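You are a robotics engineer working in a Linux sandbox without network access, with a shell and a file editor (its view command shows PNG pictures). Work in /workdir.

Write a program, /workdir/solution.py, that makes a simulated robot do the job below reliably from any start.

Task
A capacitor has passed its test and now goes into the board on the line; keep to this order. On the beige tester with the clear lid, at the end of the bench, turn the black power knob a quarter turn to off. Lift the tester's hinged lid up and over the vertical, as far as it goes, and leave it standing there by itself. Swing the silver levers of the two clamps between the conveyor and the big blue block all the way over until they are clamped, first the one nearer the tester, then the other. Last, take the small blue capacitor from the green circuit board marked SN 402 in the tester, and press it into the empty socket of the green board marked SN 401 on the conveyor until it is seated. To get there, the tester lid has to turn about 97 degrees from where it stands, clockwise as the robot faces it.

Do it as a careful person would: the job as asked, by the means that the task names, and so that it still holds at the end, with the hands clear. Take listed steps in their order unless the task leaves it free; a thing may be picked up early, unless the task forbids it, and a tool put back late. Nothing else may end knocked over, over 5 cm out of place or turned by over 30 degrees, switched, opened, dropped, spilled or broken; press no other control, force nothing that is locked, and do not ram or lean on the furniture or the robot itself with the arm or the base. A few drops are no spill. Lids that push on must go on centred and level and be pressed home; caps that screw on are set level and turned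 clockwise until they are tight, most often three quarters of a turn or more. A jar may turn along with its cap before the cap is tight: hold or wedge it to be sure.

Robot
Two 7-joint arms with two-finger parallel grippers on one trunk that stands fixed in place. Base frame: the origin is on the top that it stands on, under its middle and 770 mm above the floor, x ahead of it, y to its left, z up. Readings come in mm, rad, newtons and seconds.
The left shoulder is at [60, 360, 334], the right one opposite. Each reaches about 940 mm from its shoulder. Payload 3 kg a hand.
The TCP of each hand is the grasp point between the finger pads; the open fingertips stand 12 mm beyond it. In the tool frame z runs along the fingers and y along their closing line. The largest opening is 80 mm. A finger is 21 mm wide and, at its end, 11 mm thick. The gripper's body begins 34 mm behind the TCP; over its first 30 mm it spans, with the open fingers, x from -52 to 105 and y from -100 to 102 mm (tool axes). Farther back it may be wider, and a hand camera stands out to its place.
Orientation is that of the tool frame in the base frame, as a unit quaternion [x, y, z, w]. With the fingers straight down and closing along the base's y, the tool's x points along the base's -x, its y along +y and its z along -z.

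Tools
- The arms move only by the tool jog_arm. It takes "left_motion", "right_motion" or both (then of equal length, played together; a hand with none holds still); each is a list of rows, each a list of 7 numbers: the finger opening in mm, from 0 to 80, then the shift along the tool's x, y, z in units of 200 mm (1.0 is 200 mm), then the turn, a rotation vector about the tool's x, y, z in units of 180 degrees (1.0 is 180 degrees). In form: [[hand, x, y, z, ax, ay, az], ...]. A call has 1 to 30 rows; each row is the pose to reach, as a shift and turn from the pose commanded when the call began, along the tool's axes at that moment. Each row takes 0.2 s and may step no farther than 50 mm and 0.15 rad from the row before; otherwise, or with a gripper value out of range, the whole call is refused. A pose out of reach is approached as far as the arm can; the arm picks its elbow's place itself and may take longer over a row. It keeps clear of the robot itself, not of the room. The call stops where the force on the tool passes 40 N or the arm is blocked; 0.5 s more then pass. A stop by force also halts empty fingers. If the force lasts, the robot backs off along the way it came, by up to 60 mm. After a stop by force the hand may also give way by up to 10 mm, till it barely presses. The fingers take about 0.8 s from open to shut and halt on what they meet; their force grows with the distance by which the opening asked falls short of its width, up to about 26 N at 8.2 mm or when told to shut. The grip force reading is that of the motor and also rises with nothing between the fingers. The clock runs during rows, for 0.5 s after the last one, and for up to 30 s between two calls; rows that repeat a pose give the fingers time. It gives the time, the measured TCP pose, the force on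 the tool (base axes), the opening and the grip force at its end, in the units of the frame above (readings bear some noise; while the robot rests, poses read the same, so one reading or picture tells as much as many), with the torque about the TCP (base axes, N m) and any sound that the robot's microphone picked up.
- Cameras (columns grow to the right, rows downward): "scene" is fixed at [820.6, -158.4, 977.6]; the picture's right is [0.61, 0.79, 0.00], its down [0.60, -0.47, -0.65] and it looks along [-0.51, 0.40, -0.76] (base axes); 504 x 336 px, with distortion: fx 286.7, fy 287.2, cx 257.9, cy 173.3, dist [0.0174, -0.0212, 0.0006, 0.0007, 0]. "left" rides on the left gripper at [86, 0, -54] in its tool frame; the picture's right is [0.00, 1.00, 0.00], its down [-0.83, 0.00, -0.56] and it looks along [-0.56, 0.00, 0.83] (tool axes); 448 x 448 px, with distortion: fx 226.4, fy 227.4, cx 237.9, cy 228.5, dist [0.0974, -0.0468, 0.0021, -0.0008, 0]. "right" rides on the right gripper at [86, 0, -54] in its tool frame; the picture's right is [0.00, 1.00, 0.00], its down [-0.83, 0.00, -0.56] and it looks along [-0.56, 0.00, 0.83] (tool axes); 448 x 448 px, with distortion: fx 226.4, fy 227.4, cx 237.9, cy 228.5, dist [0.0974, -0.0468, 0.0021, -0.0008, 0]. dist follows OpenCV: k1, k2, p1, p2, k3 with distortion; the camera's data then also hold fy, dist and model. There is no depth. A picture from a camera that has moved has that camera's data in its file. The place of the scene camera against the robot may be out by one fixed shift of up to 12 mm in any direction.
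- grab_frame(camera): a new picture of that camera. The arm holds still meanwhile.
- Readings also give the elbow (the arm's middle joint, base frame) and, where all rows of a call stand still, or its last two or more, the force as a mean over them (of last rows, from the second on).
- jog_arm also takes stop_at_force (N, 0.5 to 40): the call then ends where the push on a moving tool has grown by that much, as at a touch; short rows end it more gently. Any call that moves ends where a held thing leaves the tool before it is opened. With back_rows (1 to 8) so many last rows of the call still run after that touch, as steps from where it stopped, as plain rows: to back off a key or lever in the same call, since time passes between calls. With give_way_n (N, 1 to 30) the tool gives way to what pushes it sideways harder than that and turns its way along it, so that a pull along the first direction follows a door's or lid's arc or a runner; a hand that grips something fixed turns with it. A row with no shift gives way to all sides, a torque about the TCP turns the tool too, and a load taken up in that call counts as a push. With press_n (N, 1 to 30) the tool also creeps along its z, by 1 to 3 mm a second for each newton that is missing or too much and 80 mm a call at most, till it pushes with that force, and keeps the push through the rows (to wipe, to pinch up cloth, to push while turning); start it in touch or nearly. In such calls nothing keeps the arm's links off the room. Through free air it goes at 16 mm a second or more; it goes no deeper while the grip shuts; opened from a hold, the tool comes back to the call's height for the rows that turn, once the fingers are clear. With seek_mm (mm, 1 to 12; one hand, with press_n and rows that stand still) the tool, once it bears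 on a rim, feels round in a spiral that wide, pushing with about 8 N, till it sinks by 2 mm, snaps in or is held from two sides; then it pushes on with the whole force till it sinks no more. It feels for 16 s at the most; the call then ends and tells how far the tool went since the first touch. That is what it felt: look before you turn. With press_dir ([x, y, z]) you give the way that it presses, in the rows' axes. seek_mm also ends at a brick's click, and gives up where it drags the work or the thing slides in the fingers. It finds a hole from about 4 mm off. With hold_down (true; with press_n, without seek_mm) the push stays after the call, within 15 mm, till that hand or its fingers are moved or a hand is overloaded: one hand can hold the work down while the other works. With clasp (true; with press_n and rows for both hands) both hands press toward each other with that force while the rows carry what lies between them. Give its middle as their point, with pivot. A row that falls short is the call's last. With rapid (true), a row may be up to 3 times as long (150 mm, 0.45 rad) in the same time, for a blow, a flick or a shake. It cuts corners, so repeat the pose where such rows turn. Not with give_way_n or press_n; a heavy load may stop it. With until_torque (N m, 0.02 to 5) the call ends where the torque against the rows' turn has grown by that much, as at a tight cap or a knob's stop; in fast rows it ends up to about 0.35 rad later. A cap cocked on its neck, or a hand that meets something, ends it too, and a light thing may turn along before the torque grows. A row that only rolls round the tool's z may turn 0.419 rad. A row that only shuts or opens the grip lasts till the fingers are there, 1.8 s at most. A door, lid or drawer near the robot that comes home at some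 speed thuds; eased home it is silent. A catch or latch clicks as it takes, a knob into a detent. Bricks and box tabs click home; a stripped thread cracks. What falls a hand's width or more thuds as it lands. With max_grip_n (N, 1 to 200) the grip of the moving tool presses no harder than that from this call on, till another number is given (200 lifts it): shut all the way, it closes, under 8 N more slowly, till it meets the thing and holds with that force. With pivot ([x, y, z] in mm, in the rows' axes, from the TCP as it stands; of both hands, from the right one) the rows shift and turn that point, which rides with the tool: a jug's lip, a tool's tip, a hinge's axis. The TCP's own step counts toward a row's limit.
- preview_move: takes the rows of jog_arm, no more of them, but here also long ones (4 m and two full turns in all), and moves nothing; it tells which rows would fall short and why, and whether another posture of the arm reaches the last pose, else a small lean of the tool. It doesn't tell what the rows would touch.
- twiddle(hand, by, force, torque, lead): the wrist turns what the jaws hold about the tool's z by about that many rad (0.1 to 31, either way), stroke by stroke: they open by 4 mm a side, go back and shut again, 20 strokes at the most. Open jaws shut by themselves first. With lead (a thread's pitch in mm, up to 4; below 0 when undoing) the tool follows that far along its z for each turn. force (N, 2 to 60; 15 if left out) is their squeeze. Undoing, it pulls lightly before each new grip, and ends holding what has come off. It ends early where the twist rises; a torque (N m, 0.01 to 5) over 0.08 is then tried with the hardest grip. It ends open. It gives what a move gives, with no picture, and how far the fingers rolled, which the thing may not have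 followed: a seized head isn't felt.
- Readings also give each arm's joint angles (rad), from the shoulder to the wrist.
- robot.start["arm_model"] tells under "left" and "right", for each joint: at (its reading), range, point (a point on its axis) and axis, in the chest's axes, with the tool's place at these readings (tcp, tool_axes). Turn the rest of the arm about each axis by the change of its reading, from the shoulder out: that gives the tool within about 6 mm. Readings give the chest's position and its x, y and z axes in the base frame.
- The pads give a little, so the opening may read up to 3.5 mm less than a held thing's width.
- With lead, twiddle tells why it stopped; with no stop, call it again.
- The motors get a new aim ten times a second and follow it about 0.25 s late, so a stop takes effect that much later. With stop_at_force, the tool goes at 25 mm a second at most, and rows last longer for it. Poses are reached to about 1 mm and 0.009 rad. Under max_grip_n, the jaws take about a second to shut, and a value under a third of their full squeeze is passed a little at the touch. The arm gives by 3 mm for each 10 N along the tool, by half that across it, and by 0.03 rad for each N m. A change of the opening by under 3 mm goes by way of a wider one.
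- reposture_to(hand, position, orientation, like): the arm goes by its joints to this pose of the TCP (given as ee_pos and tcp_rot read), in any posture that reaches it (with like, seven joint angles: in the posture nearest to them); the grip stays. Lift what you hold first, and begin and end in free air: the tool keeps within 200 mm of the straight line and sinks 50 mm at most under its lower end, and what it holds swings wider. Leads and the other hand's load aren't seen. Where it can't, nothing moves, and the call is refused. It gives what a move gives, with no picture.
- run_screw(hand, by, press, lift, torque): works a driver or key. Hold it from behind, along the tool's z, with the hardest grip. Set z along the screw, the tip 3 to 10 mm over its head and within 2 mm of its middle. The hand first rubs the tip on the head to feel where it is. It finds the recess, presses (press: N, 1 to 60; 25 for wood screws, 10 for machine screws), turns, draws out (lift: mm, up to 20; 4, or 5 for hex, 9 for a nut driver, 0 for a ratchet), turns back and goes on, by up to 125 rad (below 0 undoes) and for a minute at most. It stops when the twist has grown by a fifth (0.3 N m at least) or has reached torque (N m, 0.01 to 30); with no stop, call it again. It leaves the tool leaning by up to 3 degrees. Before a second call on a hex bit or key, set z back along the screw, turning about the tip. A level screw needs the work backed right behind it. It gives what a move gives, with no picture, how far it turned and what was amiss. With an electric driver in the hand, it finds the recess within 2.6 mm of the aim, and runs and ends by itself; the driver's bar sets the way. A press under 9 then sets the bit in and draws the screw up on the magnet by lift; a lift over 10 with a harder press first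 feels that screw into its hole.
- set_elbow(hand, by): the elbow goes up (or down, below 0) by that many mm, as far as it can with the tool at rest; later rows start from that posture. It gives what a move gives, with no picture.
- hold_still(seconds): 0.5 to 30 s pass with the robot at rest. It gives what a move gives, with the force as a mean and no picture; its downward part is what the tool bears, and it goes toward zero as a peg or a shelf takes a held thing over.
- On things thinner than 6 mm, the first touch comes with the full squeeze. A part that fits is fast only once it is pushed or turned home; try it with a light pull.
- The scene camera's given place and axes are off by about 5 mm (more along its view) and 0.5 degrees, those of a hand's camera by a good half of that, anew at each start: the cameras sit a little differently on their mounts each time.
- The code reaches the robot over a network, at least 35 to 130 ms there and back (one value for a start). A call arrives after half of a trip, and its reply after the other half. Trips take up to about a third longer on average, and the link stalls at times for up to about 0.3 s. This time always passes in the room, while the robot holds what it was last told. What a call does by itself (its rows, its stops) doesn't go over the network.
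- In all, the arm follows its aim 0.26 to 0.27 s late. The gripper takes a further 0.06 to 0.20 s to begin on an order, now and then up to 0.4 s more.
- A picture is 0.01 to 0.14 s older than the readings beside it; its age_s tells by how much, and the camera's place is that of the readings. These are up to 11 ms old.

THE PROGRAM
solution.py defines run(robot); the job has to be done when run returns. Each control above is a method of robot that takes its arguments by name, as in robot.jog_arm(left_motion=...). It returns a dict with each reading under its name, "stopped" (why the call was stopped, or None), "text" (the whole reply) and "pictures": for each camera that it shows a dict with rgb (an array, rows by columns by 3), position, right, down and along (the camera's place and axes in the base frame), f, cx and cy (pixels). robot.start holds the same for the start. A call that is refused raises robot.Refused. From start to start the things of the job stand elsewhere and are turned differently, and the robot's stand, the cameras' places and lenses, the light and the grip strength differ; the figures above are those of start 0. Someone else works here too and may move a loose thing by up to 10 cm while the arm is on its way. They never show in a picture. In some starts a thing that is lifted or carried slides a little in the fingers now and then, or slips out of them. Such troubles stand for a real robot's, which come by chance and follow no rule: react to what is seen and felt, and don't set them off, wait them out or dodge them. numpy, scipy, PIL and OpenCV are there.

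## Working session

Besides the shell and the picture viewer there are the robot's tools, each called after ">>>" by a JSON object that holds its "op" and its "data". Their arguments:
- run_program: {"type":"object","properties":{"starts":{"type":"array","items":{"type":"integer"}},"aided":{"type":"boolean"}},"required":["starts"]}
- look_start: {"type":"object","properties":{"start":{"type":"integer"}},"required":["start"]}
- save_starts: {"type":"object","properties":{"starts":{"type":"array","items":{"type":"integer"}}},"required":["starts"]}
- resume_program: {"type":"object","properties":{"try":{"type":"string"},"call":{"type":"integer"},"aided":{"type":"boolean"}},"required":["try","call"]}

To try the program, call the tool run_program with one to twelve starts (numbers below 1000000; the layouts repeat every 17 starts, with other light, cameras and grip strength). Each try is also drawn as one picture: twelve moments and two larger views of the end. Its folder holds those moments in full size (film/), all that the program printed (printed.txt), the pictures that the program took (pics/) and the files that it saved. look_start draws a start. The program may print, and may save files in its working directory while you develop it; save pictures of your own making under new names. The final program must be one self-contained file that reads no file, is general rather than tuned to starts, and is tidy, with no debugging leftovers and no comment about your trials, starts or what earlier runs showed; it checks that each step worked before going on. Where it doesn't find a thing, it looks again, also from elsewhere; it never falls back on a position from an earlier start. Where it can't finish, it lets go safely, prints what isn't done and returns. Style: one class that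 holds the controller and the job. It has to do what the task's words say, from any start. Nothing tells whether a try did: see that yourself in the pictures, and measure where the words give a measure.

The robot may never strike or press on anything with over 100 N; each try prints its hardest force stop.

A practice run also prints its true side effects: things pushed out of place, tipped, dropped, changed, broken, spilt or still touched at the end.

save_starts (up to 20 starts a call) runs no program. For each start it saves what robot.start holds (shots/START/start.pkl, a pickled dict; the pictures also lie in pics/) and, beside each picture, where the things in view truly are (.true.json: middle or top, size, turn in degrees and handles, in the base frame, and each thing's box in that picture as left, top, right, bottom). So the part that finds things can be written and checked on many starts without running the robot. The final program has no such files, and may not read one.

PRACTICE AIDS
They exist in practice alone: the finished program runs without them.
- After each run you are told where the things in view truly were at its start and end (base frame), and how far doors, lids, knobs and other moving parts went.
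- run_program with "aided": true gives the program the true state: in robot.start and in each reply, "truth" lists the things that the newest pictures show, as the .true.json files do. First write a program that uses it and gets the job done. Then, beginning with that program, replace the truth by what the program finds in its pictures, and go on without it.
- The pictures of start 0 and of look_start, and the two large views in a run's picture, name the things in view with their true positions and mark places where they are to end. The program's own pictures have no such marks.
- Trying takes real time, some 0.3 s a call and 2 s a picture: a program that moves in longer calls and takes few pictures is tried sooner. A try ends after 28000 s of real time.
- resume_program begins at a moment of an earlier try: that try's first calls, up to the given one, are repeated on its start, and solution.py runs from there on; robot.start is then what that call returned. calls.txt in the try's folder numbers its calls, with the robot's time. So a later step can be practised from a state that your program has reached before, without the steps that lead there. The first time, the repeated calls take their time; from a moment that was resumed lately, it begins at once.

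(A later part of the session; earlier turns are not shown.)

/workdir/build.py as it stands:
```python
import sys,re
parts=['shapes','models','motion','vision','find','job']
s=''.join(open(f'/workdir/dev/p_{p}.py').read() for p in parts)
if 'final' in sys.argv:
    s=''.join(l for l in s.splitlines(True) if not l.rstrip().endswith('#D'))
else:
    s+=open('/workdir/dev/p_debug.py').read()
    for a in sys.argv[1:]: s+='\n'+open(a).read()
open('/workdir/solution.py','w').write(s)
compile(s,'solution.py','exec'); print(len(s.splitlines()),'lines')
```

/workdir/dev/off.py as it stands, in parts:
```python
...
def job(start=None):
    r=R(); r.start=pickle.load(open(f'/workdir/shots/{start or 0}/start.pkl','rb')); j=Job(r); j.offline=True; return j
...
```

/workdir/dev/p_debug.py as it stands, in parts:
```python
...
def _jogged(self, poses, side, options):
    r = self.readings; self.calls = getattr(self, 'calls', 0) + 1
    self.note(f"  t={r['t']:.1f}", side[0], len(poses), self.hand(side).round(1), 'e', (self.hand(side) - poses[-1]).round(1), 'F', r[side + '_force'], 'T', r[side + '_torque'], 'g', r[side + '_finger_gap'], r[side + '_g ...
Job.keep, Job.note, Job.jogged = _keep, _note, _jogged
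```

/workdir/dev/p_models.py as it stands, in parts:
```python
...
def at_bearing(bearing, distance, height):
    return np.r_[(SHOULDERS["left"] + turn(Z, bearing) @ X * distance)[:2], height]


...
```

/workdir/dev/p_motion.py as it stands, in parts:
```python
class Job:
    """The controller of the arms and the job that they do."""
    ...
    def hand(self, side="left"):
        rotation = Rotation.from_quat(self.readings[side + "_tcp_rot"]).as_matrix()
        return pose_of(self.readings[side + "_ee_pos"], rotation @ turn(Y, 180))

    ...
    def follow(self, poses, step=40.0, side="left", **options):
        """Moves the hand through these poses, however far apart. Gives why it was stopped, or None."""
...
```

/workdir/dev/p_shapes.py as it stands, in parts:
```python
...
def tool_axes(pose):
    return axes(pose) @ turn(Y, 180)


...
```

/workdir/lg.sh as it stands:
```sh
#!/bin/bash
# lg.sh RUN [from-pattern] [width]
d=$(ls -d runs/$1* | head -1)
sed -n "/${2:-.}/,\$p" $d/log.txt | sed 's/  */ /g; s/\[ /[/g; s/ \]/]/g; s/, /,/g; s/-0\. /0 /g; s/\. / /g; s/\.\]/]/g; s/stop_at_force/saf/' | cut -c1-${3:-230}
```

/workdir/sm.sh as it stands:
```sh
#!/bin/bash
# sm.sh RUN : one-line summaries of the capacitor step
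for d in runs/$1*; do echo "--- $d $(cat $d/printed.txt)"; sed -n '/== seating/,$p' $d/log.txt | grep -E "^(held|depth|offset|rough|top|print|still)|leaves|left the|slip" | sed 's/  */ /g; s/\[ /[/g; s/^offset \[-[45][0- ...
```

>>> {"op": "run_program", "data": {"starts": [21,34,35,36]}}

```text
start 21: the program ran to its end; ended at 218 s after 104 calls; force stops 0; side effects: none; picture: runs/017_start21/film.png
truly, at the start (base frame, mm): tester power switch middle [-5.0, 800.0, 70.0], turned to 90.0 degrees (shut 0.0, open 90.0); tester lid middle [150.0, 710.0, 94.0], turned to -0.0 degrees (shut 0.0, open 100.0); left swing clamp middle [614.0, 151.0, 199.0], turned to 0.0 degrees (shut 0.0, open 58.0); right swing clamp middle [614.0, 23.0, 198.0], turned to 0.0 degrees (shut 0.0, open 58.0); blue capacitor middle [-9.0, 710.0, 74.0], turned -90.0 degrees; board SN 401 socket top [524.0, 74.0, 157.0], turned -90.0 degrees; circuit board middle [524.0, 74.0, 159.0], turned -90.0 degrees; board carrier middle [524.0, 74.0, 156.0], turned -90.0 degrees; circuit board middle [-9.0, 710.0, 64.0], turned -90.0 degrees
truly, at the end (base frame, mm): tester power switch middle [-5.0, 800.0, 70.0], turned to 0.0 degrees (shut 0.0, open 90.0); tester lid middle [276.0, 710.0, 152.0], turned to 100.0 degrees (shut 0.0, open 100.0); left swing clamp middle [594.0, 137.0, 199.0], turned to 58.0 degrees (shut 0.0, open 58.0); right swing clamp middle [594.0, 9.0, 198.0], turned to 58.0 degrees (shut 0.0, open 58.0); blue capacitor middle [523.0, 75.0, 168.0], turned -90.0 degrees; board SN 401 socket top [524.0, 75.0, 157.0], turned -90.0 degrees; left clamp piston middle [568.0, 142.0, 169.0], slid to 1.6 (shut 0.0, open 4.0); left socket contact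 middle [524.0, 102.0, 159.0], slid to 0.5 (shut 0.0, open 2.0); circuit board middle [524.0, 75.0, 159.0], turned -90.0 degrees; board carrier middle [524.0, 73.0, 156.0], turned -90.0 degrees; right clamp piston middle [568.0, 15.0, 169.0], slid to 1.6 (shut 0.0, open 4.0); board carrier middle [524.0, -426.0, 156.0], turned -90.0 degrees; small pin header middle [625.0, -358.0, 165.0], turned -115.0 degrees; small pin header middle [628.0, -382.0, 165.0], turned -68.0 degrees; small pin header middle [631.0, -406.0, 165.0], turned -71.0 degrees; small pin header middle [625.0, -430.0, 165.0], turned -74.0 degrees
truly, parts that move: tester power switch turns from 0 (shut) to 90 (open) degrees: 90 at the start, -0 to 90 on the way, 0 at the end; tester lid turns from 0 (shut) to 100 (open) degrees: -0 at the start, -0 to 100 on the way, 100 at the end; left swing clamp turns from 0 (shut) to 58 (open) degrees: 0 at the start, 0 to 58 on the way, 58 at the end; right swing clamp turns from 0 (shut) to 58 (open) degrees: 0 at the start, 0 to 58 on the way, 58 at the end; test button slides from 0 (shut) to 3 (open) mm: -0 at the start, -0 to -0 on the way, -0 at the end; left socket contact slides from 0 (shut) to 2 (open) mm: -0 at the start, -0 to 0.5 on the way, 0.5 at the end; left clamp piston slides from 0 (shut) to 4 (open) mm: -0 at the start, -0 to 1.6 on the way, 1.6 at the end; right socket contact slides from 0 (shut) to 2 (open) mm: -0 at the start, -0 to 0.5 on the way, 0.5 at the end
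The job is done.

start 34: the program ran to its end; ended at 219 s after 106 calls; force stops 0; side effects: none; picture: runs/017_start34/film.png
truly, at the start (base frame, mm): tester power switch middle [45.0, 800.0, 70.0], turned to 90.0 degrees (shut 0.0, open 90.0); tester lid middle [200.0, 710.0, 94.0], turned to -0.0 degrees (shut 0.0, open 100.0); left swing clamp middle [664.0, 151.0, 199.0], turned to 0.0 degrees (shut 0.0, open 58.0); right swing clamp middle [664.0, 23.0, 198.0], turned to 0.0 degrees (shut 0.0, open 58.0); blue capacitor middle [60.0, 710.0, 73.0], turned -90.0 degrees; board SN 401 socket top [574.0, 74.0, 157.0], turned -90.0 degrees; circuit board middle [574.0, 74.0, 159.0], turned -90.0 degrees; board carrier middle [574.0, 74.0, 156.0], turned -90.0 degrees; circuit board middle [60.0, 710.0, 64.0], turned -90.0 degrees; test button middle [48.0, 615.0, 65.0], slid to -0.0 (shut 0.0, open 3.0)
truly, at the end (base frame, mm): tester lid middle [326.0, 710.0, 152.0], turned to 100.0 degrees (shut 0.0, open 100.0); left swing clamp middle [644.0, 137.0, 199.0], turned to 58.0 degrees (shut 0.0, open 58.0); right swing clamp middle [644.0, 9.0, 198.0], turned to 58.0 degrees (shut 0.0, open 58.0); blue capacitor middle [574.0, 73.0, 168.0], turned -90.0 degrees; board SN 401 socket top [574.0, 73.0, 157.0], turned -90.0 degrees; left clamp piston middle [618.0, 142.0, 169.0], slid to 1.6 (shut 0.0, open 4.0); circuit board middle [574.0, 73.0, 159.0], turned -90.0 degrees; right clamp piston middle [618.0, 15.0, 169.0], slid to 1.6 (shut 0.0, open 4.0); board carrier middle [574.0, 73.0, 156.0], turned -90.0 degrees; board carrier middle [574.0, -426.0, 156.0], turned -90.0 degrees; small pin header middle [675.0, -358.0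, 165.0], turned -115.0 degrees; small pin header middle [678.0, -382.0, 165.0], turned -68.0 degrees; small pin header middle [675.0, -430.0, 165.0], turned -74.0 degrees; small pin header middle [681.0, -406.0, 165.0], turned -71.0 degrees; small pin header middle [704.0, -362.0, 165.0], turned -77.0 degrees; small pin header middle [701.0, -410.0, 165.0], turned -83.0 degrees
truly, parts that move: tester power switch turns from 0 (shut) to 90 (open) degrees: 90 at the start, -0 to 90 on the way, 0 at the end; tester lid turns from 0 (shut) to 100 (open) degrees: -0 at the start, -0 to 100 on the way, 100 at the end; left swing clamp turns from 0 (shut) to 58 (open) degrees: 0 at the start, 0 to 58 on the way, 58 at the end; right swing clamp turns from 0 (shut) to 58 (open) degrees: 0 at the start, 0 to 58 on the way, 58 at the end; test button slides from 0 (shut) to 3 (open) mm: -0 at the start, -0 to -0 on the way, -0 at the end; left socket contact slides from 0 (shut) to 2 (open) mm: -0 at the start, -0 to 0.5 on the way, 0.5 at the end; left clamp piston slides from 0 (shut) to 4 (open) mm: -0 at the start, -0 to 1.6 on the way, 1.6 at the end; right socket contact slides from 0 (shut) to 2 (open) mm: -0 at the start, -0 to 0.5 on the way, 0.5 at the end
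The job is done.

start 35: the program ran to its end; ended at 214 s after 104 calls; force stops 0; side effects: none; picture: runs/017_start35/film.png
truly, at the start (base frame, mm): tester power switch middle [-5.0, 800.0, 70.0], turned to 90.0 degrees (shut 0.0, open 90.0); tester lid middle [150.0, 710.0, 94.0], turned to -0.0 degrees (shut 0.0, open 100.0); left swing clamp middle [614.0, 151.0, 199.0], turned to 0.0 degrees (shut 0.0, open 58.0); right swing clamp middle [614.0, 23.0, 198.0], turned to 0.0 degrees (shut 0.0, open 58.0); blue capacitor middle [-3.0, 710.0, 73.0], turned -90.0 degrees; board SN 401 socket top [524.0, 74.0, 157.0], turned -90.0 degrees; circuit board middle [524.0, 74.0, 159.0], turned -90.0 degrees; board carrier middle [524.0, 74.0, 156.0], turned -90.0 degrees; circuit board middle [-3.0, 710.0, 64.0], turned -90.0 degrees; test button middle [-2.0, 615.0, 65.0], slid to -0.0 (shut 0.0, open 3.0)
truly, at the end (base frame, mm): tester power switch middle [-5.0, 800.0, 70.0], turned to 0.0 degrees (shut 0.0, open 90.0); tester lid middle [276.0, 710.0, 152.0], turned to 100.0 degrees (shut 0.0, open 100.0); left swing clamp middle [594.0, 137.0, 199.0], turned to 58.0 degrees (shut 0.0, open 58.0); right swing clamp middle [594.0, 9.0, 198.0], turned to 58.0 degrees (shut 0.0, open 58.0); blue capacitor middle [524.0, 72.0, 168.0], turned -90.0 degrees; board SN 401 socket top [524.0, 72.0, 157.0], turned -90.0 degrees; left clamp piston middle [568.0, 142.0, 169.0], slid to 1.6 (shut 0.0, open 4.0); circuit board middle [524.0, 72.0, 159.0], turned -90.0 degrees; right clamp piston middle [568.0, 15.0, 169.0], slid to 1.6 (shut 0.0, open 4.0); board carrier middle [524.0, 74.0, 156.0], turned -90.0 degrees; board carrier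 middle [524.0, -426.0, 156.0], turned -90.0 degrees; small pin header middle [625.0, -358.0, 165.0], turned -115.0 degrees; small pin header middle [628.0, -382.0, 165.0], turned -68.0 degrees; small pin header middle [631.0, -406.0, 165.0], turned -71.0 degrees; small pin header middle [625.0, -430.0, 165.0], turned -74.0 degrees; small pin header middle [654.0, -362.0, 165.0], turned -77.0 degrees
truly, parts that move: tester power switch turns from 0 (shut) to 90 (open) degrees: 90 at the start, -0 to 90 on the way, 0 at the end; tester lid turns from 0 (shut) to 100 (open) degrees: -0 at the start, -0 to 100 on the way, 100 at the end; left swing clamp turns from 0 (shut) to 58 (open) degrees: 0 at the start, 0 to 58 on the way, 58 at the end; right swing clamp turns from 0 (shut) to 58 (open) degrees: 0 at the start, 0 to 58 on the way, 58 at the end; test button slides from 0 (shut) to 3 (open) mm: -0 at the start, -0 to -0 on the way, -0 at the end; lamp switch turns from 0 (shut) to 90 (open) degrees: 0 at the start, 0 to 0 on the way, 0 at the end; left socket contact slides from 0 (shut) to 2 (open) mm: -0 at the start, -0 to 0.5 on the way, 0.5 at the end; left clamp piston slides from 0 (shut) to 4 (open) mm: -0 at the start, -0 to 1.6 on the way, 1.6 at the end
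The job is done.

start 36: the program ran to its end; ended at 169 s after 77 calls; force stops 0; side effects: none; picture: runs/017_start36/film.png
truly, at the start (base frame, mm): tester power switch middle [45.0, 800.0, 70.0], turned to 90.0 degrees (shut 0.0, open 90.0); tester lid middle [200.0, 710.0, 94.0], turned to -0.0 degrees (shut 0.0, open 100.0); left swing clamp middle [664.0, 151.0, 199.0], turned to 0.0 degrees (shut 0.0, open 58.0); right swing clamp middle [664.0, 23.0, 198.0], turned to 0.0 degrees (shut 0.0, open 58.0); blue capacitor middle [42.0, 710.0, 73.0], turned -90.0 degrees; board SN 401 socket top [574.0, 74.0, 157.0], turned -90.0 degrees; circuit board middle [574.0, 74.0, 159.0], turned -90.0 degrees; board carrier middle [574.0, 74.0, 156.0], turned -90.0 degrees; circuit board middle [42.0, 710.0, 64.0], turned -90.0 degrees; test button middle [48.0, 615.0, 65.0], slid to -0.0 (shut 0.0, open 3.0); board tester cord middle [207.0, 936.0, 10.0]; board tester plug middle [338.0, 980.0, 95.0], turned -90.0 degrees
truly, at the end (base frame, mm): tester power switch middle [45.0, 800.0, 70.0], turned to -0.0 degrees (shut 0.0, open 90.0); tester lid middle [326.0, 710.0, 152.0], turned to 100.0 degrees (shut 0.0, open 100.0); left swing clamp middle [644.0, 137.0, 199.0], turned to 58.0 degrees (shut 0.0, open 58.0); right swing clamp middle [644.0, 9.0, 198.0], turned to 58.0 degrees (shut 0.0, open 58.0); blue capacitor middle [52.0, 710.0, 73.0], turned -86.0 degrees; board SN 401 socket top [574.0, 73.0, 157.0], turned -90.0 degrees; board carrier middle [574.0, -426.0, 156.0], turned -90.0 degrees; test button middle [48.0, 615.0, 65.0], slid to -0.0 (shut 0.0, open 3.0); circuit board middle [52.0, 710.0, 64.0], turned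 -86.0 degrees; small pin header middle [675.0, -358.0, 165.0], turned -115.0 degrees; small pin header middle [678.0, -382.0, 165.0], turned -68.0 degrees; small pin header middle [675.0, -430.0, 165.0], turned -74.0 degrees; small pin header middle [681.0, -406.0, 165.0], turned -71.0 degrees; lamp switch middle [330.0, -495.0, 65.0], turned to 0.0 degrees (shut 0.0, open 90.0); small pin header middle [704.0, -362.0, 165.0], turned -77.0 degrees; small pin header middle [701.0, -410.0, 165.0], turned -83.0 degrees
truly, parts that move: tester power switch turns from 0 (shut) to 90 (open) degrees: 90 at the start, -0 to 90 on the way, -0 at the end; tester lid turns from 0 (shut) to 100 (open) degrees: -0 at the start, -0 to 100 on the way, 100 at the end; left swing clamp turns from 0 (shut) to 58 (open) degrees: 0 at the start, 0 to 58 on the way, 58 at the end; right swing clamp turns from 0 (shut) to 58 (open) degrees: 0 at the start, 0 to 58 on the way, 58 at the end; test button slides from 0 (shut) to 3 (open) mm: -0 at the start, -0 to -0 on the way, -0 at the end; lamp switch turns from 0 (shut) to 90 (open) degrees: 0 at the start, 0 to 0 on the way, 0 at the end; main switch turns from 0 (shut) to 90 (open) degrees: 90 at the start, 90 to 90 on the way, 90 at the end; left socket contact slides from 0 (shut) to 2 (open) mm: -0 at the start, -0 to -0 on the way, -0 at the end
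Stopped, because the capacitor lies where the hand can't get at it. Not done: seating the capacitor
```

```bash
cd /workdir; ./lg.sh 017_start36 "== seating" 250 | head -30; ./sm.sh 017; grep -c "farther" runs/017*/log.txt; grep -c higher runs/017*/log.txt
```

```text
== seating the capacitor
 t=162.8 l 24 [273.3 468.8 300.5 15.2 0.1 0] e [2.6 1.6 -0.7 -0.2 0.1 0] F [0.3,0.5,0.3] T [0.03,-0.03,-0.03] g 80.1 0.0 
 t=164.3 l 16 [208.8 546.1 301.1 20.6 0.2 0] e [118.3 -224.7 125.2 -4.6 0.2 0] F [-0.4,-0.6,-0.7] T [0.0,0.0,-0.02] g 80.1 0.2 
shot 18
 t=165.4 l 12 [207.7 547.9 301.2 20.1 0.3 0.1] e [119 -128.3 120.2 19.9 0.3 0.1] F [-0.3,0.3,0.7] T [0.01,0.02,-0.02] g 80.1 0.0 
shot 19
CAPACITOR 0.48 [40.51 717.03 35.31 3.37 0 -0.7] [42.26 720.51 44.75 3.51 0 0]
 t=167.0 l 1 [207.7 547.8 301.1 20.1 0.3 0.1] e [0 -0.1 -0.1 0 0 0] F [0.1,-0.1,0.7] T [0.01,-0.01,0.03] g 80.1 0.1 
 t=168.8 l 6 [207.8 548.4 362.4 20 0.3 0.1] e [-0.3 0.4 1.2 -0.1 0 -0] F [0.6,0.3,-0.4] T [-0.01,0.03,-0.02] g 80.1 0.0 
--- runs/017_start21 The job is done.
still there 1.0;print 0.34;held 0.88 [0.53 0.35 -10.1 0.7 -0.73 -0.73];held 1.0 [0.77 0.58 -10.39 0.7 -0.17 -0.53];depth 0.28;top -0.13;offset [-0.83 1.58 -0.19 1.05 -0.01 1.87];
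--- runs/017_start34 The job is done.
still there 1.0;print 0.39;held 0.87 [0.62 -0.32 -10. -0.24 -0.21 -0.19];held 1.0 [0.34 -0.48 -10.45 -0.2 -0.11 -0.19];depth -0.42;top -0.27;offset [-0.23 -0.08 0.24 0.35 0.01 0.89];
--- runs/017_start35 The job is done.
still there 1.0;print 0.36;held 0.88 [0.4 -0.75 -9.78 0.35 -0.17 -0.51];held 1.0 [0.68 -0.61 -9.88 0.3 0.09 -0.64];depth -0.12;top 0.47;offset [-0.12 -1. -1. 0.09 -0.1 -0.98];
--- runs/017_start36 Stopped, because the capacitor lies where the hand can't get at it. Not done: seating the capacitor

runs/017_start21/log.txt:0
runs/017_start34/log.txt:0
runs/017_start35/log.txt:0
runs/017_start36/log.txt:0
runs/017_start21/log.txt:0
runs/017_start34/log.txt:0
runs/017_start35/log.txt:0
runs/017_start36/log.txt:0
```

```bash
cd /workdir; ./lg.sh 017_start34 "== seating" 250 | head -5; ls runs/017_start36 runs/017_start36/pics | head -60; tail -12 runs/017_start36/calls.txt; python3 - <<'E'
exec(open('/workdir/dev/off.py').read())
print(job(0).robot.start['arm_model']['left'])
E
```

```text
== seating the capacitor
 t=168.4 l 24 [268.3 467.1 299.5 15.3 -0.3 -0.2] e [-2.4 -0.2 -1.8 -0.2 -0.3 -0.2] F [0.1,-0.2,-0.6] T [0.01,0.0,0.02] g 80.1 0.2 
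 t=172.1 l 16 [91.6 770.3 176.4 25.3 -0.1 -0] e [-0.1 -0.3 0.4 0 -0.1 -0] F [0.5,-0.2,-0.1] T [0.0,0.03,0.01] g 80.1 0.0 
shot 18
 t=174.6 l 8 [109.8 683 181.2 0.5 0.3 0] e [-0.9 -1.7 0.1 0.2 0.3 0] F [0.1,0.4,0.6] T [-0.01,-0.01,0.01] g 80.1 0.1 
runs/017_start36:
calls.txt
film
film.png
log.txt
pics
printed.txt
shot00.pkl
shot01.pkl
shot02.pkl
shot03.pkl
shot04.pkl
shot05.pkl
shot06.pkl
shot07.pkl
shot08.pkl
shot09.pkl
shot10.pkl
shot11.pkl
shot12.pkl
shot13.pkl
shot14.pkl
shot15.pkl
shot16.pkl
shot17.pkl
shot18.pkl
shot19.pkl
solution.py

runs/017_start36/pics:
000_left.json
000_left.png
000_right.json
000_right.png
000_scene.json
000_scene.png
004_left.json
004_left.png
006_left.json
006_left.png
009_left.json
009_left.png
011_left.json
011_left.png
025_left.json
025_left.png
040_left.json
040_left.png
044_left.json
044_left.png
047_left.json
047_left.png
050_left.json
050_left.png
052_left.json
052_left.png
055_left.json
055_left.png
057_left.json
057_left.png
66 152.9 s jog_arm
67 153.8 s jog_arm
68 155.4 s jog_arm
69 157.2 s jog_arm
70 157.3 s grab_frame
71 162.8 s jog_arm
72 164.3 s jog_arm
73 164.3 s grab_frame
74 165.4 s jog_arm
75 165.5 s grab_frame
76 167.0 s jog_arm
77 168.8 s jog_arm
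{'at': [-1.39557, -0.44628, -0.12549, 2.18882, -0.05498, 1.39644, -1.49924], 'range': [[-2.86234, 2.86234], [-1.72788, 1.72788], [-2.86234, 2.86234], [0.10472, 3.03687], [-2.86234, 2.86234], [-0.57596, 3.12414], [-3.64774, 2.07694]], 'point': [[60.0, 360.0, 0.0], [60.0, 360.0, 0.0], [36.2, 225.7, 285.1], [38.9, 300.2, 320.4], [62.5, 692.0, 334.9], [62.5, 692.0, 334.9], [68.7, 779.8, 227.9]], 'axis': [[0.0, 0.0, -1.0], [-0.9847, 0.1743, 0.0], [0.0752, 0.425, -0.9021], [-0.9966, 0.0618, -0.054], [-0.0703, -0.9823, 0.1736], [-0.9974, 0.0714, 0.0001], [0.0001, 0.0001, 1.0]], 'slides': [False, False, False, False, False, False, False], 'tcp': [68.7, 779.8, 127.9], 'tool_axes': [[-1.0, 0.0, 0.0001], [0.0, 1.0, -0.0001], [-0.0001, -0.0001, -1.0]]}
```

View /workdir/runs/017_start36/film.png

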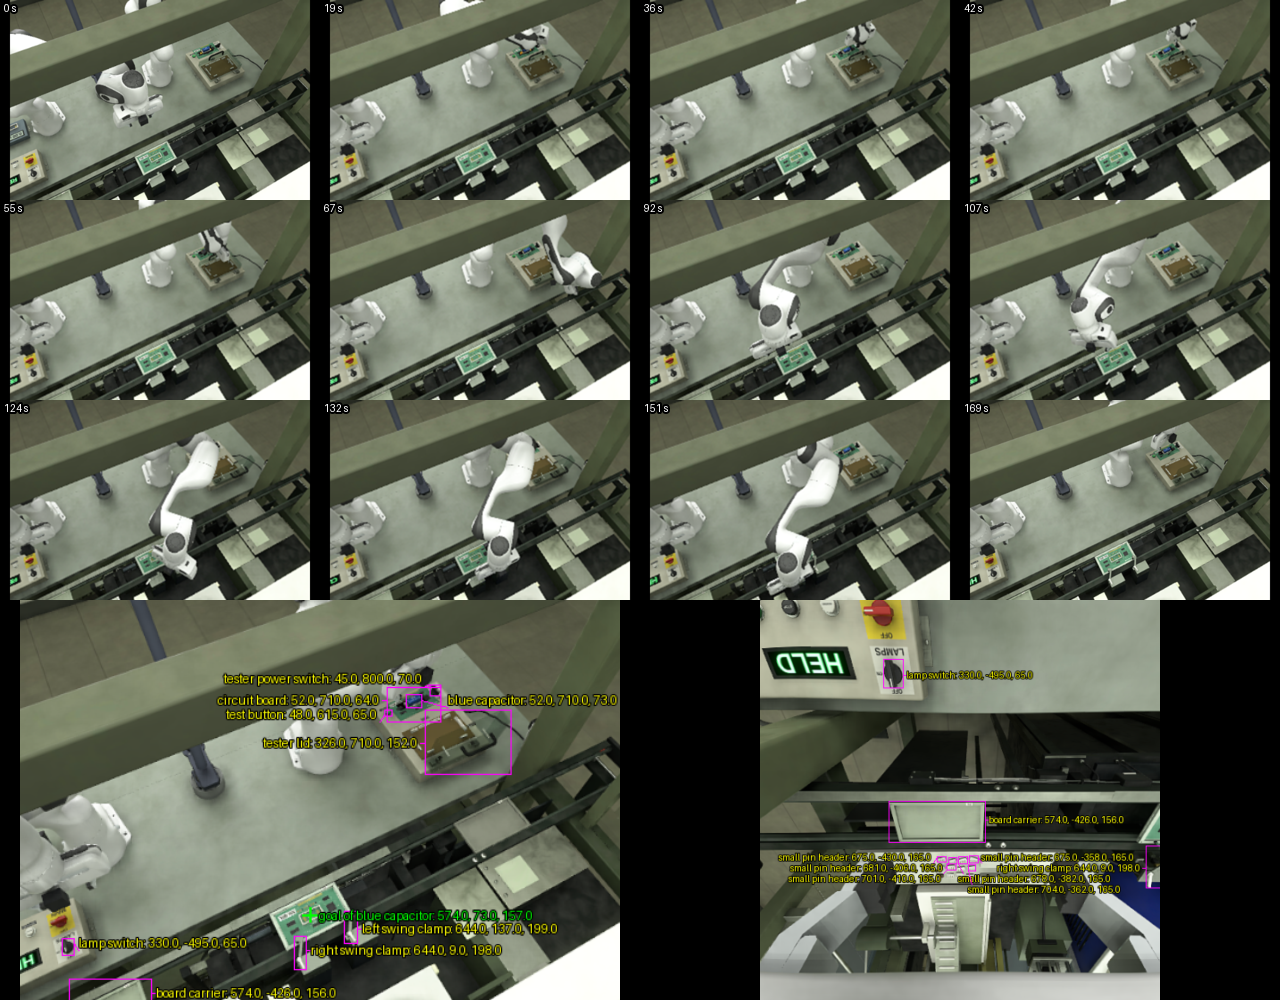

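```bash
cd /workdir; sed -i "s/r\['text'\]\[-420:\] if 'seek_mm' in options else ''/'J', np.round(r[side + '_joint angles'], 2), ('TEXT ' + r['text'].replace('\\\\n', ' ')[:300]) if np.linalg.norm((self.hand(side) - poses[-1])[:3]) > 6 and not r['stopped'] else ''/" dev/p_debug.py; tail -3 dev/p_debug.py | cut -c300-; cat > dev/e10.py <<'E'
def run(robot):
    r = robot.start
    print(r['left_joint angles'], r['left_elbow'], r['left_ee_pos'], r['text'][:600])
    r2 = robot.grab_frame(camera='left')
    j = Job.__new__(Job); j.robot = robot; j.readings = dict(r); j.aims = {'left': j.hand()}; j.opening = 80.; j.clicked = False; j.obstacles = []
    j.follow([np.r_[at_bearing(55, 240, 300), 21, 0, 0], np.r_[90, 770, 300, 25, 0, 0]])
    print(j.readings['text'], j.readings['left_joint angles'])
    start = j.aim; back = tool_axes(start).T
    for p in (np.r_[90, 770, 300, 25, 0, 0], np.r_[250, 600, 300, 25, 0, 0], np.r_[90, 770, 176, 25, 0, 0]):
        rows = [[70.0, *(back @ (p[:3] - start[:3]) / 200).tolist(), *(Rotation.from_matrix(back @ tool_axes(p)).as_rotvec() / np.pi).tolist()]]
        print(robot.preview_move(left_motion=rows)['text'])
E
python3 build.py dev/e10.py
```

```text
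', 'J', np.round(r[side + '_joint angles'], 2), ('TEXT ' + r['text'].replace('\n', ' ')[:300]) if np.linalg.norm((self.hand(side) - poses[-1])[:3]) > 6 and not r['stopped'] else '')

936 lines
```

>>> {"op": "resume_program", "data": {"try": "017_start36", "call": 71}}

```text
start 36: the program ran to its end; ended at 164 s after 5 calls; force stops 0; side effects: none; picture: runs/018_start36/film.png
truly, at the start (base frame, mm): tester power switch middle [45.0, 800.0, 70.0], turned to 90.0 degrees (shut 0.0, open 90.0); tester lid middle [200.0, 710.0, 94.0], turned to -0.0 degrees (shut 0.0, open 100.0); left swing clamp middle [664.0, 151.0, 199.0], turned to 0.0 degrees (shut 0.0, open 58.0); right swing clamp middle [664.0, 23.0, 198.0], turned to 0.0 degrees (shut 0.0, open 58.0); blue capacitor middle [42.0, 710.0, 73.0], turned -90.0 degrees; board SN 401 socket top [574.0, 74.0, 157.0], turned -90.0 degrees; circuit board middle [574.0, 74.0, 159.0], turned -90.0 degrees; board carrier middle [574.0, 74.0, 156.0], turned -90.0 degrees; circuit board middle [42.0, 710.0, 64.0], turned -90.0 degrees; test button middle [48.0, 615.0, 65.0], slid to -0.0 (shut 0.0, open 3.0); board tester cord middle [207.0, 936.0, 10.0]; board tester plug middle [338.0, 980.0, 95.0], turned -90.0 degrees
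truly, at the end (base frame, mm): tester power switch middle [45.0, 800.0, 70.0], turned to -0.0 degrees (shut 0.0, open 90.0); tester lid middle [326.0, 710.0, 152.0], turned to 100.0 degrees (shut 0.0, open 100.0); left swing clamp middle [644.0, 137.0, 199.0], turned to 58.0 degrees (shut 0.0, open 58.0); right swing clamp middle [645.0, 10.0, 198.0], turned to 56.7 degrees (shut 0.0, open 58.0); blue capacitor middle [52.0, 710.0, 73.0], turned -86.0 degrees; board SN 401 socket top [574.0, 73.0, 157.0], turned -90.0 degrees; board carrier middle [574.0, -426.0, 156.0], turned -90.0 degrees; circuit board middle [52.0, 710.0, 64.0], turned -86.0 degrees; small pin header middle [675.0, -358.0, 165.0], turned -115.0 degrees; small pin header middle [678.0, -382.0, 165.0], turned -68.0 degrees; small pin header middle [675.0, -430.0, 165.0], turned -74.0 degrees; small pin header middle [681.0, -406.0, 165.0], turned -71.0 degrees; lamp switch middle [330.0, -495.0, 65.0], turned to 0.0 degrees (shut 0.0, open 90.0); small pin header middle [704.0, -362.0, 165.0], turned -77.0 degrees; board carrier middle [574.0, 609.0, 156.0], turned -90.0 degrees; small pin header middle [701.0, -410.0, 165.0], turned -83.0 degrees
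truly, parts that move: tester power switch turns from 0 (shut) to 90 (open) degrees: 90 at the start, -0 to 90 on the way, -0 at the end; tester lid turns from 0 (shut) to 100 (open) degrees: -0 at the start, -0 to 100 on the way, 100 at the end; left swing clamp turns from 0 (shut) to 58 (open) degrees: 0 at the start, 0 to 58 on the way, 58 at the end; right swing clamp turns from 0 (shut) to 58 (open) degrees: 0 at the start, 0 to 56.7 on the way, 56.7 at the end; test button slides from 0 (shut) to 3 (open) mm: -0 at the start, -0 to -0 on the way, -0 at the end; lamp switch turns from 0 (shut) to 90 (open) degrees: 0 at the start, 0 to 0 on the way, 0 at the end; main switch turns from 0 (shut) to 90 (open) degrees: 90 at the start, 90 to 90 on the way, 90 at the end
[-2.566, 1.581, 2.309, 2.882, -0.843, 1.749, 0.648] [-169.4, 584.0, 387.2] [274.3, 469.9, 304.0] t: 162.5
left_ee_pos: [274.3, 469.9, 304.0]
left_tcp_rot: [-0.132, 0.991, -0.005, 0.002]
left_force: [0.7, -0.3, -0.2]
left_torque: [-0.01, 0.01, 0.05]
left_finger_gap: 79.5
left_grip_force: 0.0
left_joint angles: [-2.566, 1.581, 2.309, 2.882, -0.843, 1.749, 0.648]
left_elbow: [-169.4, 584.0, 387.2]
right_ee_pos: [400.1, -360.3, 419.7]
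right_tcp_rot: [0.0, 1.0, 0.0, 0.0]
right_force: [-0.1, -0.2, 0.2]
right_torque: [0.01, -0.01, 0.0]
right_finger_gap: 79.7
right_grip_force: 0.2
right_joint angles: [0.354, -0.731, -0.274, 2.484, -0.185, 1.374, 0.185]
right_elbow: [-78.2, -435.1, 621.0]
left joi
t: 163.7
left_ee_pos: [208.7, 545.0, 300.1]
left_tcp_rot: [-0.176, 0.984, 0.0, -0.004]
left_force: [-0.2, 0.0, 0.1]
left_torque: [-0.01, 0.01, 0.03]
left_finger_gap: 79.5
left_grip_force: 0.0
left_joint angles: [-2.857, 1.719, 2.276, 2.873, -0.915, 1.897, 0.424]
left_elbow: [-230.4, 511.4, 339.6]
left hand out of reach, approached as far as the arm can: row 3 (row 3: joint 1, 2 at its end (1 is at the shoulder); short by 14.0 mm and 0.017 rad)
right_ee_pos: [400.2, -360.2, 419.7]
right_tcp_rot: [0.0, 1.0, 0.0, 0.0]
right_force: [-0.9, -0.7, 0.1]
right_torque: [0.01, 0.0, 0.0]
right_finger_gap: 79.7
right_grip_force: 0.1
right_joint angles: [0.354, -0.731, -0.274, 2.484, -0.185, 1.374, 0.185]
right_elbow: [-78.2, -435.1, 621.0]
left joints allow a turn about the tool's z of: [4.014, -1.571]
chest position: [-0.1, -0.1, 333.9]
chest axes: [[1.0, 0.0002, 0.0], [-0.0002, 1.0, 0.0], [0.0, 0.0, 1.0]] [-2.857, 1.719, 2.276, 2.873, -0.915, 1.897, 0.424]
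left hand would fall short: row 1 (row 1: joint 1, 2 at its end (1 is at the shoulder); short by 245.0 mm and 0.087 rad; another posture of the arm reaches the last pose)
every row is in reach
left hand would fall short: row 1 (row 1: joint 1, 2 at its end (1 is at the shoulder); short by 279.0 mm and 0.087 rad; another posture of the arm reaches the last pose)
```

```bash
cd /workdir; sed -i "s/'J', np.round(r\[side + '_joint angles'\], 2),/'J', np.round(r[side + '_joint angles'], 2), 'E', np.round(r[side + '_elbow']),/" dev/p_debug.py; python3 build.py
```

```text
924 lines
```

>>> {"op": "run_program", "data": {"starts": [36,38]}}

```text
start 36: the program ran to its end; ended at 260 s after 138 calls; force stops 0; side effects: none; picture: runs/019_start36/film.png
truly, at the start (base frame, mm): tester power switch middle [45.0, 800.0, 70.0], turned to 90.0 degrees (shut 0.0, open 90.0); tester lid middle [200.0, 710.0, 94.0], turned to -0.0 degrees (shut 0.0, open 100.0); left swing clamp middle [664.0, 151.0, 199.0], turned to 0.0 degrees (shut 0.0, open 58.0); right swing clamp middle [664.0, 23.0, 198.0], turned to 0.0 degrees (shut 0.0, open 58.0); blue capacitor middle [42.0, 710.0, 73.0], turned -90.0 degrees; board SN 401 socket top [574.0, 74.0, 157.0], turned -90.0 degrees; circuit board middle [574.0, 74.0, 159.0], turned -90.0 degrees; board carrier middle [574.0, 74.0, 156.0], turned -90.0 degrees; circuit board middle [42.0, 710.0, 64.0], turned -90.0 degrees; test button middle [48.0, 615.0, 65.0], slid to -0.0 (shut 0.0, open 3.0); board tester cord middle [207.0, 936.0, 10.0]; board tester plug middle [338.0, 980.0, 95.0], turned -90.0 degrees
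truly, at the end (base frame, mm): tester power switch middle [45.0, 800.0, 70.0], turned to 0.0 degrees (shut 0.0, open 90.0); tester lid middle [326.0, 710.0, 152.0], turned to 100.0 degrees (shut 0.0, open 100.0); left swing clamp middle [644.0, 137.0, 199.0], turned to 58.0 degrees (shut 0.0, open 58.0); right swing clamp middle [644.0, 9.0, 198.0], turned to 58.0 degrees (shut 0.0, open 58.0); blue capacitor middle [575.0, 73.0, 168.0], turned -90.0 degrees; board SN 401 socket top [575.0, 73.0, 157.0], turned -90.0 degrees; left clamp piston middle [618.0, 142.0, 169.0], slid to 1.6 (shut 0.0, open 4.0); circuit board middle [575.0, 73.0, 159.0], turned -90.0 degrees; right clamp piston middle [618.0, 15.0, 169.0], slid to 1.6 (shut 0.0, open 4.0); board carrier middle [574.0, 73.0, 156.0], turned -90.0 degrees; board carrier middle [574.0, -426.0, 156.0], turned -90.0 degrees; small pin header middle [675.0, -358.0, 165.0], turned -115.0 degrees; small pin header middle [678.0, -382.0, 165.0], turned -68.0 degrees; small pin header middle [675.0, -430.0, 165.0], turned -74.0 degrees; small pin header middle [681.0, -406.0, 165.0], turned -71.0 degrees; lamp switch middle [330.0, -495.0, 65.0], turned to 0.0 degrees (shut 0.0, open 90.0)
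truly, parts that move: tester power switch turns from 0 (shut) to 90 (open) degrees: 90 at the start, -0 to 90 on the way, 0 at the end; tester lid turns from 0 (shut) to 100 (open) degrees: -0 at the start, -0 to 100 on the way, 100 at the end; left swing clamp turns from 0 (shut) to 58 (open) degrees: 0 at the start, 0 to 58 on the way, 58 at the end; right swing clamp turns from 0 (shut) to 58 (open) degrees: 0 at the start, 0 to 58 on the way, 58 at the end; test button slides from 0 (shut) to 3 (open) mm: -0 at the start, -0 to -0 on the way, -0 at the end; lamp switch turns from 0 (shut) to 90 (open) degrees: 0 at the start, 0 to 0 on the way, 0 at the end; main switch turns from 0 (shut) to 90 (open) degrees: 90 at the start, 90 to 90 on the way, 90 at the end; left socket contact slides from 0 (shut) to 2 (open) mm: -0 at the start, -0 to 0.5 on the way, 0.5 at the end
The job is done.

start 38: the program ran to its end; ended at 223 s after 109 calls; force stops 0; side effects: none; picture: runs/019_start38/film.png
truly, at the start (base frame, mm): tester power switch middle [-5.0, 800.0, 70.0], turned to 90.0 degrees (shut 0.0, open 90.0); tester lid middle [150.0, 710.0, 94.0], turned to -0.0 degrees (shut 0.0, open 100.0); left swing clamp middle [614.0, 151.0, 199.0], turned to 0.0 degrees (shut 0.0, open 58.0); right swing clamp middle [614.0, 23.0, 198.0], turned to 0.0 degrees (shut 0.0, open 58.0); blue capacitor middle [-9.0, 710.0, 74.0], turned -90.0 degrees; board SN 401 socket top [524.0, 74.0, 157.0], turned -90.0 degrees; circuit board middle [524.0, 74.0, 159.0], turned -90.0 degrees; board carrier middle [524.0, 74.0, 156.0], turned -90.0 degrees; circuit board middle [-9.0, 710.0, 64.0], turned -90.0 degrees; test button middle [-2.0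, 615.0, 65.0], slid to -0.0 (shut 0.0, open 3.0)
truly, at the end (base frame, mm): tester power switch middle [-5.0, 800.0, 70.0], turned to 0.0 degrees (shut 0.0, open 90.0); tester lid middle [276.0, 710.0, 152.0], turned to 100.0 degrees (shut 0.0, open 100.0); left swing clamp middle [594.0, 137.0, 199.0], turned to 58.0 degrees (shut 0.0, open 58.0); right swing clamp middle [594.0, 9.0, 198.0], turned to 58.0 degrees (shut 0.0, open 58.0); blue capacitor middle [524.0, 75.0, 168.0], turned -90.0 degrees; board SN 401 socket top [524.0, 75.0, 157.0], turned -90.0 degrees; left clamp piston middle [568.0, 142.0, 169.0], slid to 1.6 (shut 0.0, open 4.0); circuit board middle [524.0, 75.0, 159.0], turned -90.0 degrees; board carrier middle [524.0, 73.0, 156.0], turned -90.0 degrees; right clamp piston middle [568.0, 15.0, 169.0], slid to 1.6 (shut 0.0, open 4.0); board carrier middle [524.0, -426.0, 156.0], turned -90.0 degrees; small pin header middle [625.0, -358.0, 165.0], turned -115.0 degrees; small pin header middle [628.0, -382.0, 165.0], turned -68.0 degrees; small pin header middle [631.0, -406.0, 165.0], turned -71.0 degrees; small pin header middle [625.0, -430.0, 165.0], turned -74.0 degrees; small pin header middle [654.0, -362.0, 165.0], turned -77.0 degrees
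truly, parts that move: tester power switch turns from 0 (shut) to 90 (open) degrees: 90 at the start, -0 to 90 on the way, 0 at the end; tester lid turns from 0 (shut) to 100 (open) degrees: -0 at the start, -0 to 100 on the way, 100 at the end; left swing clamp turns from 0 (shut) to 58 (open) degrees: 0 at the start, 0 to 58 on the way, 58 at the end; right swing clamp turns from 0 (shut) to 58 (open) degrees: 0 at the start, 0 to 58 on the way, 58 at the end; test button slides from 0 (shut) to 3 (open) mm: -0 at the start, -0 to -0 on the way, -0 at the end; lamp switch turns from 0 (shut) to 90 (open) degrees: 0 at the start, 0 to 0 on the way, 0 at the end; main switch turns from 0 (shut) to 90 (open) degrees: 90 at the start, 90 to 90 on the way, 90 at the end; left socket contact slides from 0 (shut) to 2 (open) mm: -0 at the start, -0 to 0.5 on the way, 0.5 at the end
The job is done.
```

```bash
cd /workdir; cat > jt.sh <<'E'
#!/bin/bash
sed 's/  */ /g; s/\[ /[/g; s/ \]/]/g' runs/$1/log.txt | sed -E 's/ e \[.* J / J /' | grep -E "^ t=|^==" | awk 'NR%'${2:-1}'==0 || /==/' | cut -c1-150
E
chmod +x jt.sh; ./jt.sh 019_start36 2; ./sm.sh 019
```

```text
== switching the tester off
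 t=13.4 l 12 [50.8 668.8 229.5 0.1 -14.8 11.9] J [-1.91 -0.72 0.27 3.03 0.7 0.75 -2.16] E [130. 228. 622.] 
 t=20.6 l 13 [47.6 762.3 186.1 -89.8 0.2 0.] J [-1.83 -0.18 0.24 2.7 0.08 0.61 -3.22] E [76. 386. 658.] 
 t=24.9 l 4 [43.4 799. 101.5 -89.4 0.2 0.] J [-1.88 0.16 0.25 2.6 -0.1 0.38 -3.09] E [39. 489. 634.] 
 t=27.7 l 1 [45.1 799.6 82.9 -89.5 0.2 0.] J [-1.86 0.22 0.22 2.59 -0.15 0.34 -3.06] E [35. 507. 624.] 
 t=34.0 l 2 [45.2 799.8 82.9 0.3 -0.1 0.1] J [-1.55 0.22 -0.05 2.59 0.04 0.33 -1.62] E [58. 508. 626.] 
 t=37.2 l 5 [44.8 800.7 128.7 2.1 -0.1 -0.] J [-1.53 0.08 -0.07 2.6 0.02 0.46 -1.58] E [59. 466. 640.] 
== opening the lid
 t=46.3 l 5 [149.5 699.3 175.6 90.3 -0. 0.3] J [-1.54 -0.31 0.26 2.87 0.13 0.58 0.17] E [78. 338. 662.] 
 t=49.5 l 4 [149.7 699.6 140.3 90.3 0.2 -0.2] J [-1.54 -0.18 0.26 2.88 0.12 0.45 0.18] E [81. 380. 662.] 
 t=55.9 l 24 [293.5 699.6 227.5 90. 0.3 30.1] J [-1.55 -0.06 0.73 2.4 -0.36 1.19 0.94] E [115. 399. 654.] 
 t=60.5 l 9 [380.4 699.8 197. 89.9 0.4 45.8] J [-1.33 0.44 0.76 1.99 -0.64 1.63 1.3] E [160. 531. 595.] 
 t=63.3 l 6 [423.3 699.1 237.7 89.9 0.4 45.8] J [-1.24 0.48 0.75 1.82 -0.62 1.76 1.29] E [179. 529. 588.] 
== closing the clamps
 t=74.1 l 24 [295.5 392.6 449.7 41.3 -0. 20.9] J [-0.73 -1.06 0.51 2.5 0.09 1.73 0.25] E [-92. 169. 551.] 
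 t=86.1 l 13 [579.6 1.2 382.1 -0. -0.1 0.1] J [-0.33 0.44 1.13 1.62 -0.41 1.34 0.86] E [240. 342. 608.] 
 t=97.6 l 12 [639.3 72.6 273.1 0.4 15.1 0.2] J [-0.28 0.74 0.98 1.46 -0.44 1.48 0.73] E [314. 363. 534.] 
 t=104.8 l 13 [579.1 35.5 266.3 -79.8 0.1 -0.1] J [-0.54 0.69 1.3 1.86 -0.73 1.18 -0.37] E [289. 403. 565.] 
 t=114.2 l 12 [717.7 82. 307.2 -0.1 -0. -0.1] J [-0.23 0.76 0.95 1.32 -0.61 1.36 0.7] E [322. 354. 528.] 
 t=119.9 l 4 [675. 110.5 234.6 -59.5 0.1 0.1] J [-0.49 0.79 1.11 1.67 -0.76 1.18 -0.22] E [318. 413. 533.] 
 t=122.5 l 1 [676.7 110.2 216.3 -59.1 -0.1 -0.1] J [-0.47 0.81 1.09 1.67 -0.77 1.15 -0.21] E [318. 412. 523.] 
 t=127.5 l 2 [685.4 126.1 216.6 0.9 -0.3 0.1] J [-0.4 0.7 0.93 1.68 -0.63 1.08 0.74] E [311. 393. 544.] 
 t=129.4 l 2 [685.2 126.2 216.6 4.4 -0.4 0.4] J [-0.39 0.7 0.92 1.68 -0.63 1.08 0.8] E [307. 392. 545.] 
 t=133.0 l 5 [684.7 127.1 262.4 3.3 -0.5 0.8] J [-0.4 0.63 0.95 1.65 -0.57 1.16 0.75] E [296. 386. 563.] 
 t=138.9 l 13 [672.9 -16.1 249.5 -61.4 0.2 0.4] J [-0.14 0.9 1.04 1.36 -0.78 1.32 -0.14] E [342. 326. 496.] 
 t=142.1 l 4 [674. -16.9 216.1 -60.4 0.2 0.4] J [-0.12 0.93 1. 1.38 -0.8 1.26 -0.12] E [344. 324. 489.] 
 t=147.1 l 17 [683.8 -1.9 216. -1. 0.2 0.3] J [-0.08 0.86 0.87 1.38 -0.67 1.21 0.84] E [338. 319. 502.] 
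 t=149.1 l 2 [683.7 -1.5 216. 2.3 -0.1 0.6] J [-0.07 0.85 0.86 1.38 -0.66 1.21 0.9] E [337. 318. 501.] 
 t=151.7 l 5 [684.1 -0.4 260.6 3.8 0.2 0.2] J [-0.07 0.8 0.87 1.34 -0.61 1.28 0.89] E [327. 315. 517.] 
== seating the capacitor
 t=163.0 l 16 [89.5 770.1 177.5 25.3 -0.1 -0.1] J [-0.99 -0.15 -0.53 2.68 -0.13 0.59 -0.96] E [38. 403. 655.] 
 t=167.9 l 7 [48.3 710.1 118.7 4. 0.1 0.1] J [-0.96 -0.13 -0.7 2.88 -0.23 0.36 -1.38] E [28. 409. 655.] 
 t=171.3 l 4 [49.5 709.5 101.1 3.9 0.1 0.1] J [-0.9 -0.04 -0.72 2.88 -0.1 0.29 -1.46] E [50. 431. 652.] 
 t=174.6 l 1 [49.5 710. 83.1 3.9 0.1 0.1] J [-0.88 0.06 -0.68 2.87 0.16 0.22 -1.64] E [72. 458. 648.] 
 t=181.8 l 24 [286.6 299.3 302.2 1. -0.1 -0.3] J [-0.27 -1.22 0.5 2.96 0.48 1.38 -0.17] E [-190. 249. 512.] 
 t=187.6 l 5 [570.8 73.4 190. 0.1 0.7 -0.8] J [-1.62 -0.59 2.05 2.03 0.68 0.94 0.06] E [145. 155. 573.] 
 t=190.6 l 7 [570.8 73.5 183.9 0.1 0.8 -0.8] J [-1.63 -0.6 2.06 2.03 0.69 0.93 0.06] E [145. 154. 575.] 
 t=193.4 l 5 [571.1 74.2 190.6 0.6 0.5 -0.5] J [-1.61 -0.59 2.04 2.03 0.68 0.94 0.07] E [145. 156. 574.] 
 t=196.2 l 6 [571.3 74. 183. 0.6 0.5 -0.3] J [-1.62 -0.61 2.06 2.03 0.69 0.93 0.06] E [144. 151. 573.] 
 t=199.0 l 5 [570.9 73.4 190.9 0.6 0.8 -0.8] J [-1.62 -0.59 2.04 2.03 0.69 0.95 0.07] E [144. 155. 574.] 
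 t=205.7 l 3 [560.4 70.8 197. 1.1 6.8 -0.9] J [-1.65 -0.59 2.05 1.98 0.67 1.08 0.09] E [149. 158. 575.] 
 t=208.8 l 1 [559.8 69.7 185. 0.5 7.1 -0.5] J [-1.66 -0.61 2.07 1.98 0.69 1.08 0.07] E [152. 153. 570.] 
 t=212.0 l 6 [572.8 73.8 207.8 0.1 -0. 0.2] J [-1.58 -0.59 2. 2.02 0.65 0.97 0.08] E [138. 154. 578.] 
 t=214.9 l 7 [573.2 73.8 196. 0.1 0.1 0.2] J [-1.61 -0.59 2.03 2.02 0.66 0.94 0.08] E [140. 156. 577.] 
 t=218.2 l 6 [572.5 73.6 220. 0.1 -0. 0.2] J [-1.57 -0.56 1.98 2.01 0.62 0.98 0.1] E [133. 161. 587.] 
 t=223.1 l 8 [598.1 94.9 281.6 0.5 -0.1 -0.2] J [-1.58 -0.52 1.9 1.92 0.55 1.11 0.1] E [140. 182. 595.] 
 t=227.3 l 5 [560.1 68.8 217.9 -0.3 -0.2 -0.2] J [-1.52 -0.54 1.96 2.05 0.62 0.96 0.1] E [125. 168. 587.] 
 t=230.5 l 4 [559.8 68.5 183.5 -0.3 -0.2 -0.2] J [-1.57 -0.59 2.03 2.07 0.69 0.91 0.06] E [133. 152. 574.] 
 t=233.6 l 5 [559.5 68.1 196.3 -0.3 0.3 -0.] J [-1.56 -0.56 2.02 2.06 0.65 0.93 0.09] E [131. 162. 583.] 
 t=238.4 l 5 [573.2 73.8 190.1 -0. -0.1 0.2] J [-1.61 -0.6 2.04 2.03 0.68 0.93 0.07] E [140. 153. 573.] 
 t=241.6 l 7 [573.8 74.3 178.6 -0. -1.5 0.6] J [-1.61 -0.62 2.05 2.04 0.7 0.89 0.06] E [140. 148. 567.] 
 t=244.0 l 4 [572.1 73.6 209.3 -0. -1.5 0.6] J [-1.55 -0.58 1.98 2.04 0.64 0.94 0.09] E [134. 160. 581.] 
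 t=247.0 l 1 [572.3 73.9 205.9 0. -0.2 -0.1] J [-1.58 -0.58 2. 2.03 0.66 0.96 0.08] E [136. 157. 581.] 
 t=250.3 l 5 [574.2 72.7 190.7 0. -0.2 -0.1] J [-1.61 -0.61 2.04 2.02 0.69 0.94 0.06] E [142. 149. 572.] TEXT t: 250.3 left_ee_pos: [574.2, 72.7, 190.
 t=254.6 l 9 [589.9 11.4 269. -25.3 0.3 0.2] J [-1.64 -0.58 2.06 1.78 0.56 1.14 -0.21] E [149. 158. 576.] 
 t=257.9 l 1 [615.9 100.2 277. -0.2 0.2 -0.] J [-1.66 -0.57 1.93 1.86 0.59 1.14 0.05] E [154. 173. 582.] 
--- runs/019_start36 The job is done.
still there 1.0;print 0.31;held 0.87 [1.94 -0.53 -10.37 -0.21 -0.82 0.95];held 1.0 [2.14 -0.33 -10.49 -0.4 -0.62 0.63];depth 5.64;held 1.0 [2.07 -0.13 -10.52 -0.49 -0.6 0.61];depth 4.71;held 0.75 [1.86 -0.34 -10.49 0.25 -0.5 1. ];held 0.82 [15.44 2.69 -18.19 -0.67 -5.93 0.64];held 0.78 [15.39 2.47 -18.26 -0.85 -6.71 0.52];held 0.78 [15.39 2.47 -18.26 -0.85 -6.71 0.52];depth -2.71;top 4.95;offset [-13.47 -4.64 5.02 -0.42 -0.02 -1.7 ];still there 1.0;print 0.2;held 0.64 [-0.14 -0.18 -10.27 0.53 1.83 -0.49];held 0.66 [10.67 2.25 -16.74 -1.79 -2.77 -2.11];held 0.98 [0.14 -0.33 -10.81 0.09 1.68 -0.63];depth 0.04;top -0.05;offset [1.7 -0.2 -0.6 -0.13 -0.02 -1.25];
--- runs/019_start38 The job is done.
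still there 1.0;print 0.35;held 0.87 [0.85 -0.93 -10.16 -0.86 -0.74 -0.04];held 1.0 [1.01 -1.16 -10.08 -0.87 -0.31 -0.1 ];depth 5.54;held 1.0 [0.97 -1.03 -9.84 -0.88 -0.43 -0.09];depth 0.29;top 0.13;offset [0.11 1.82 0.37 0.13 -0.08 0.26];
```

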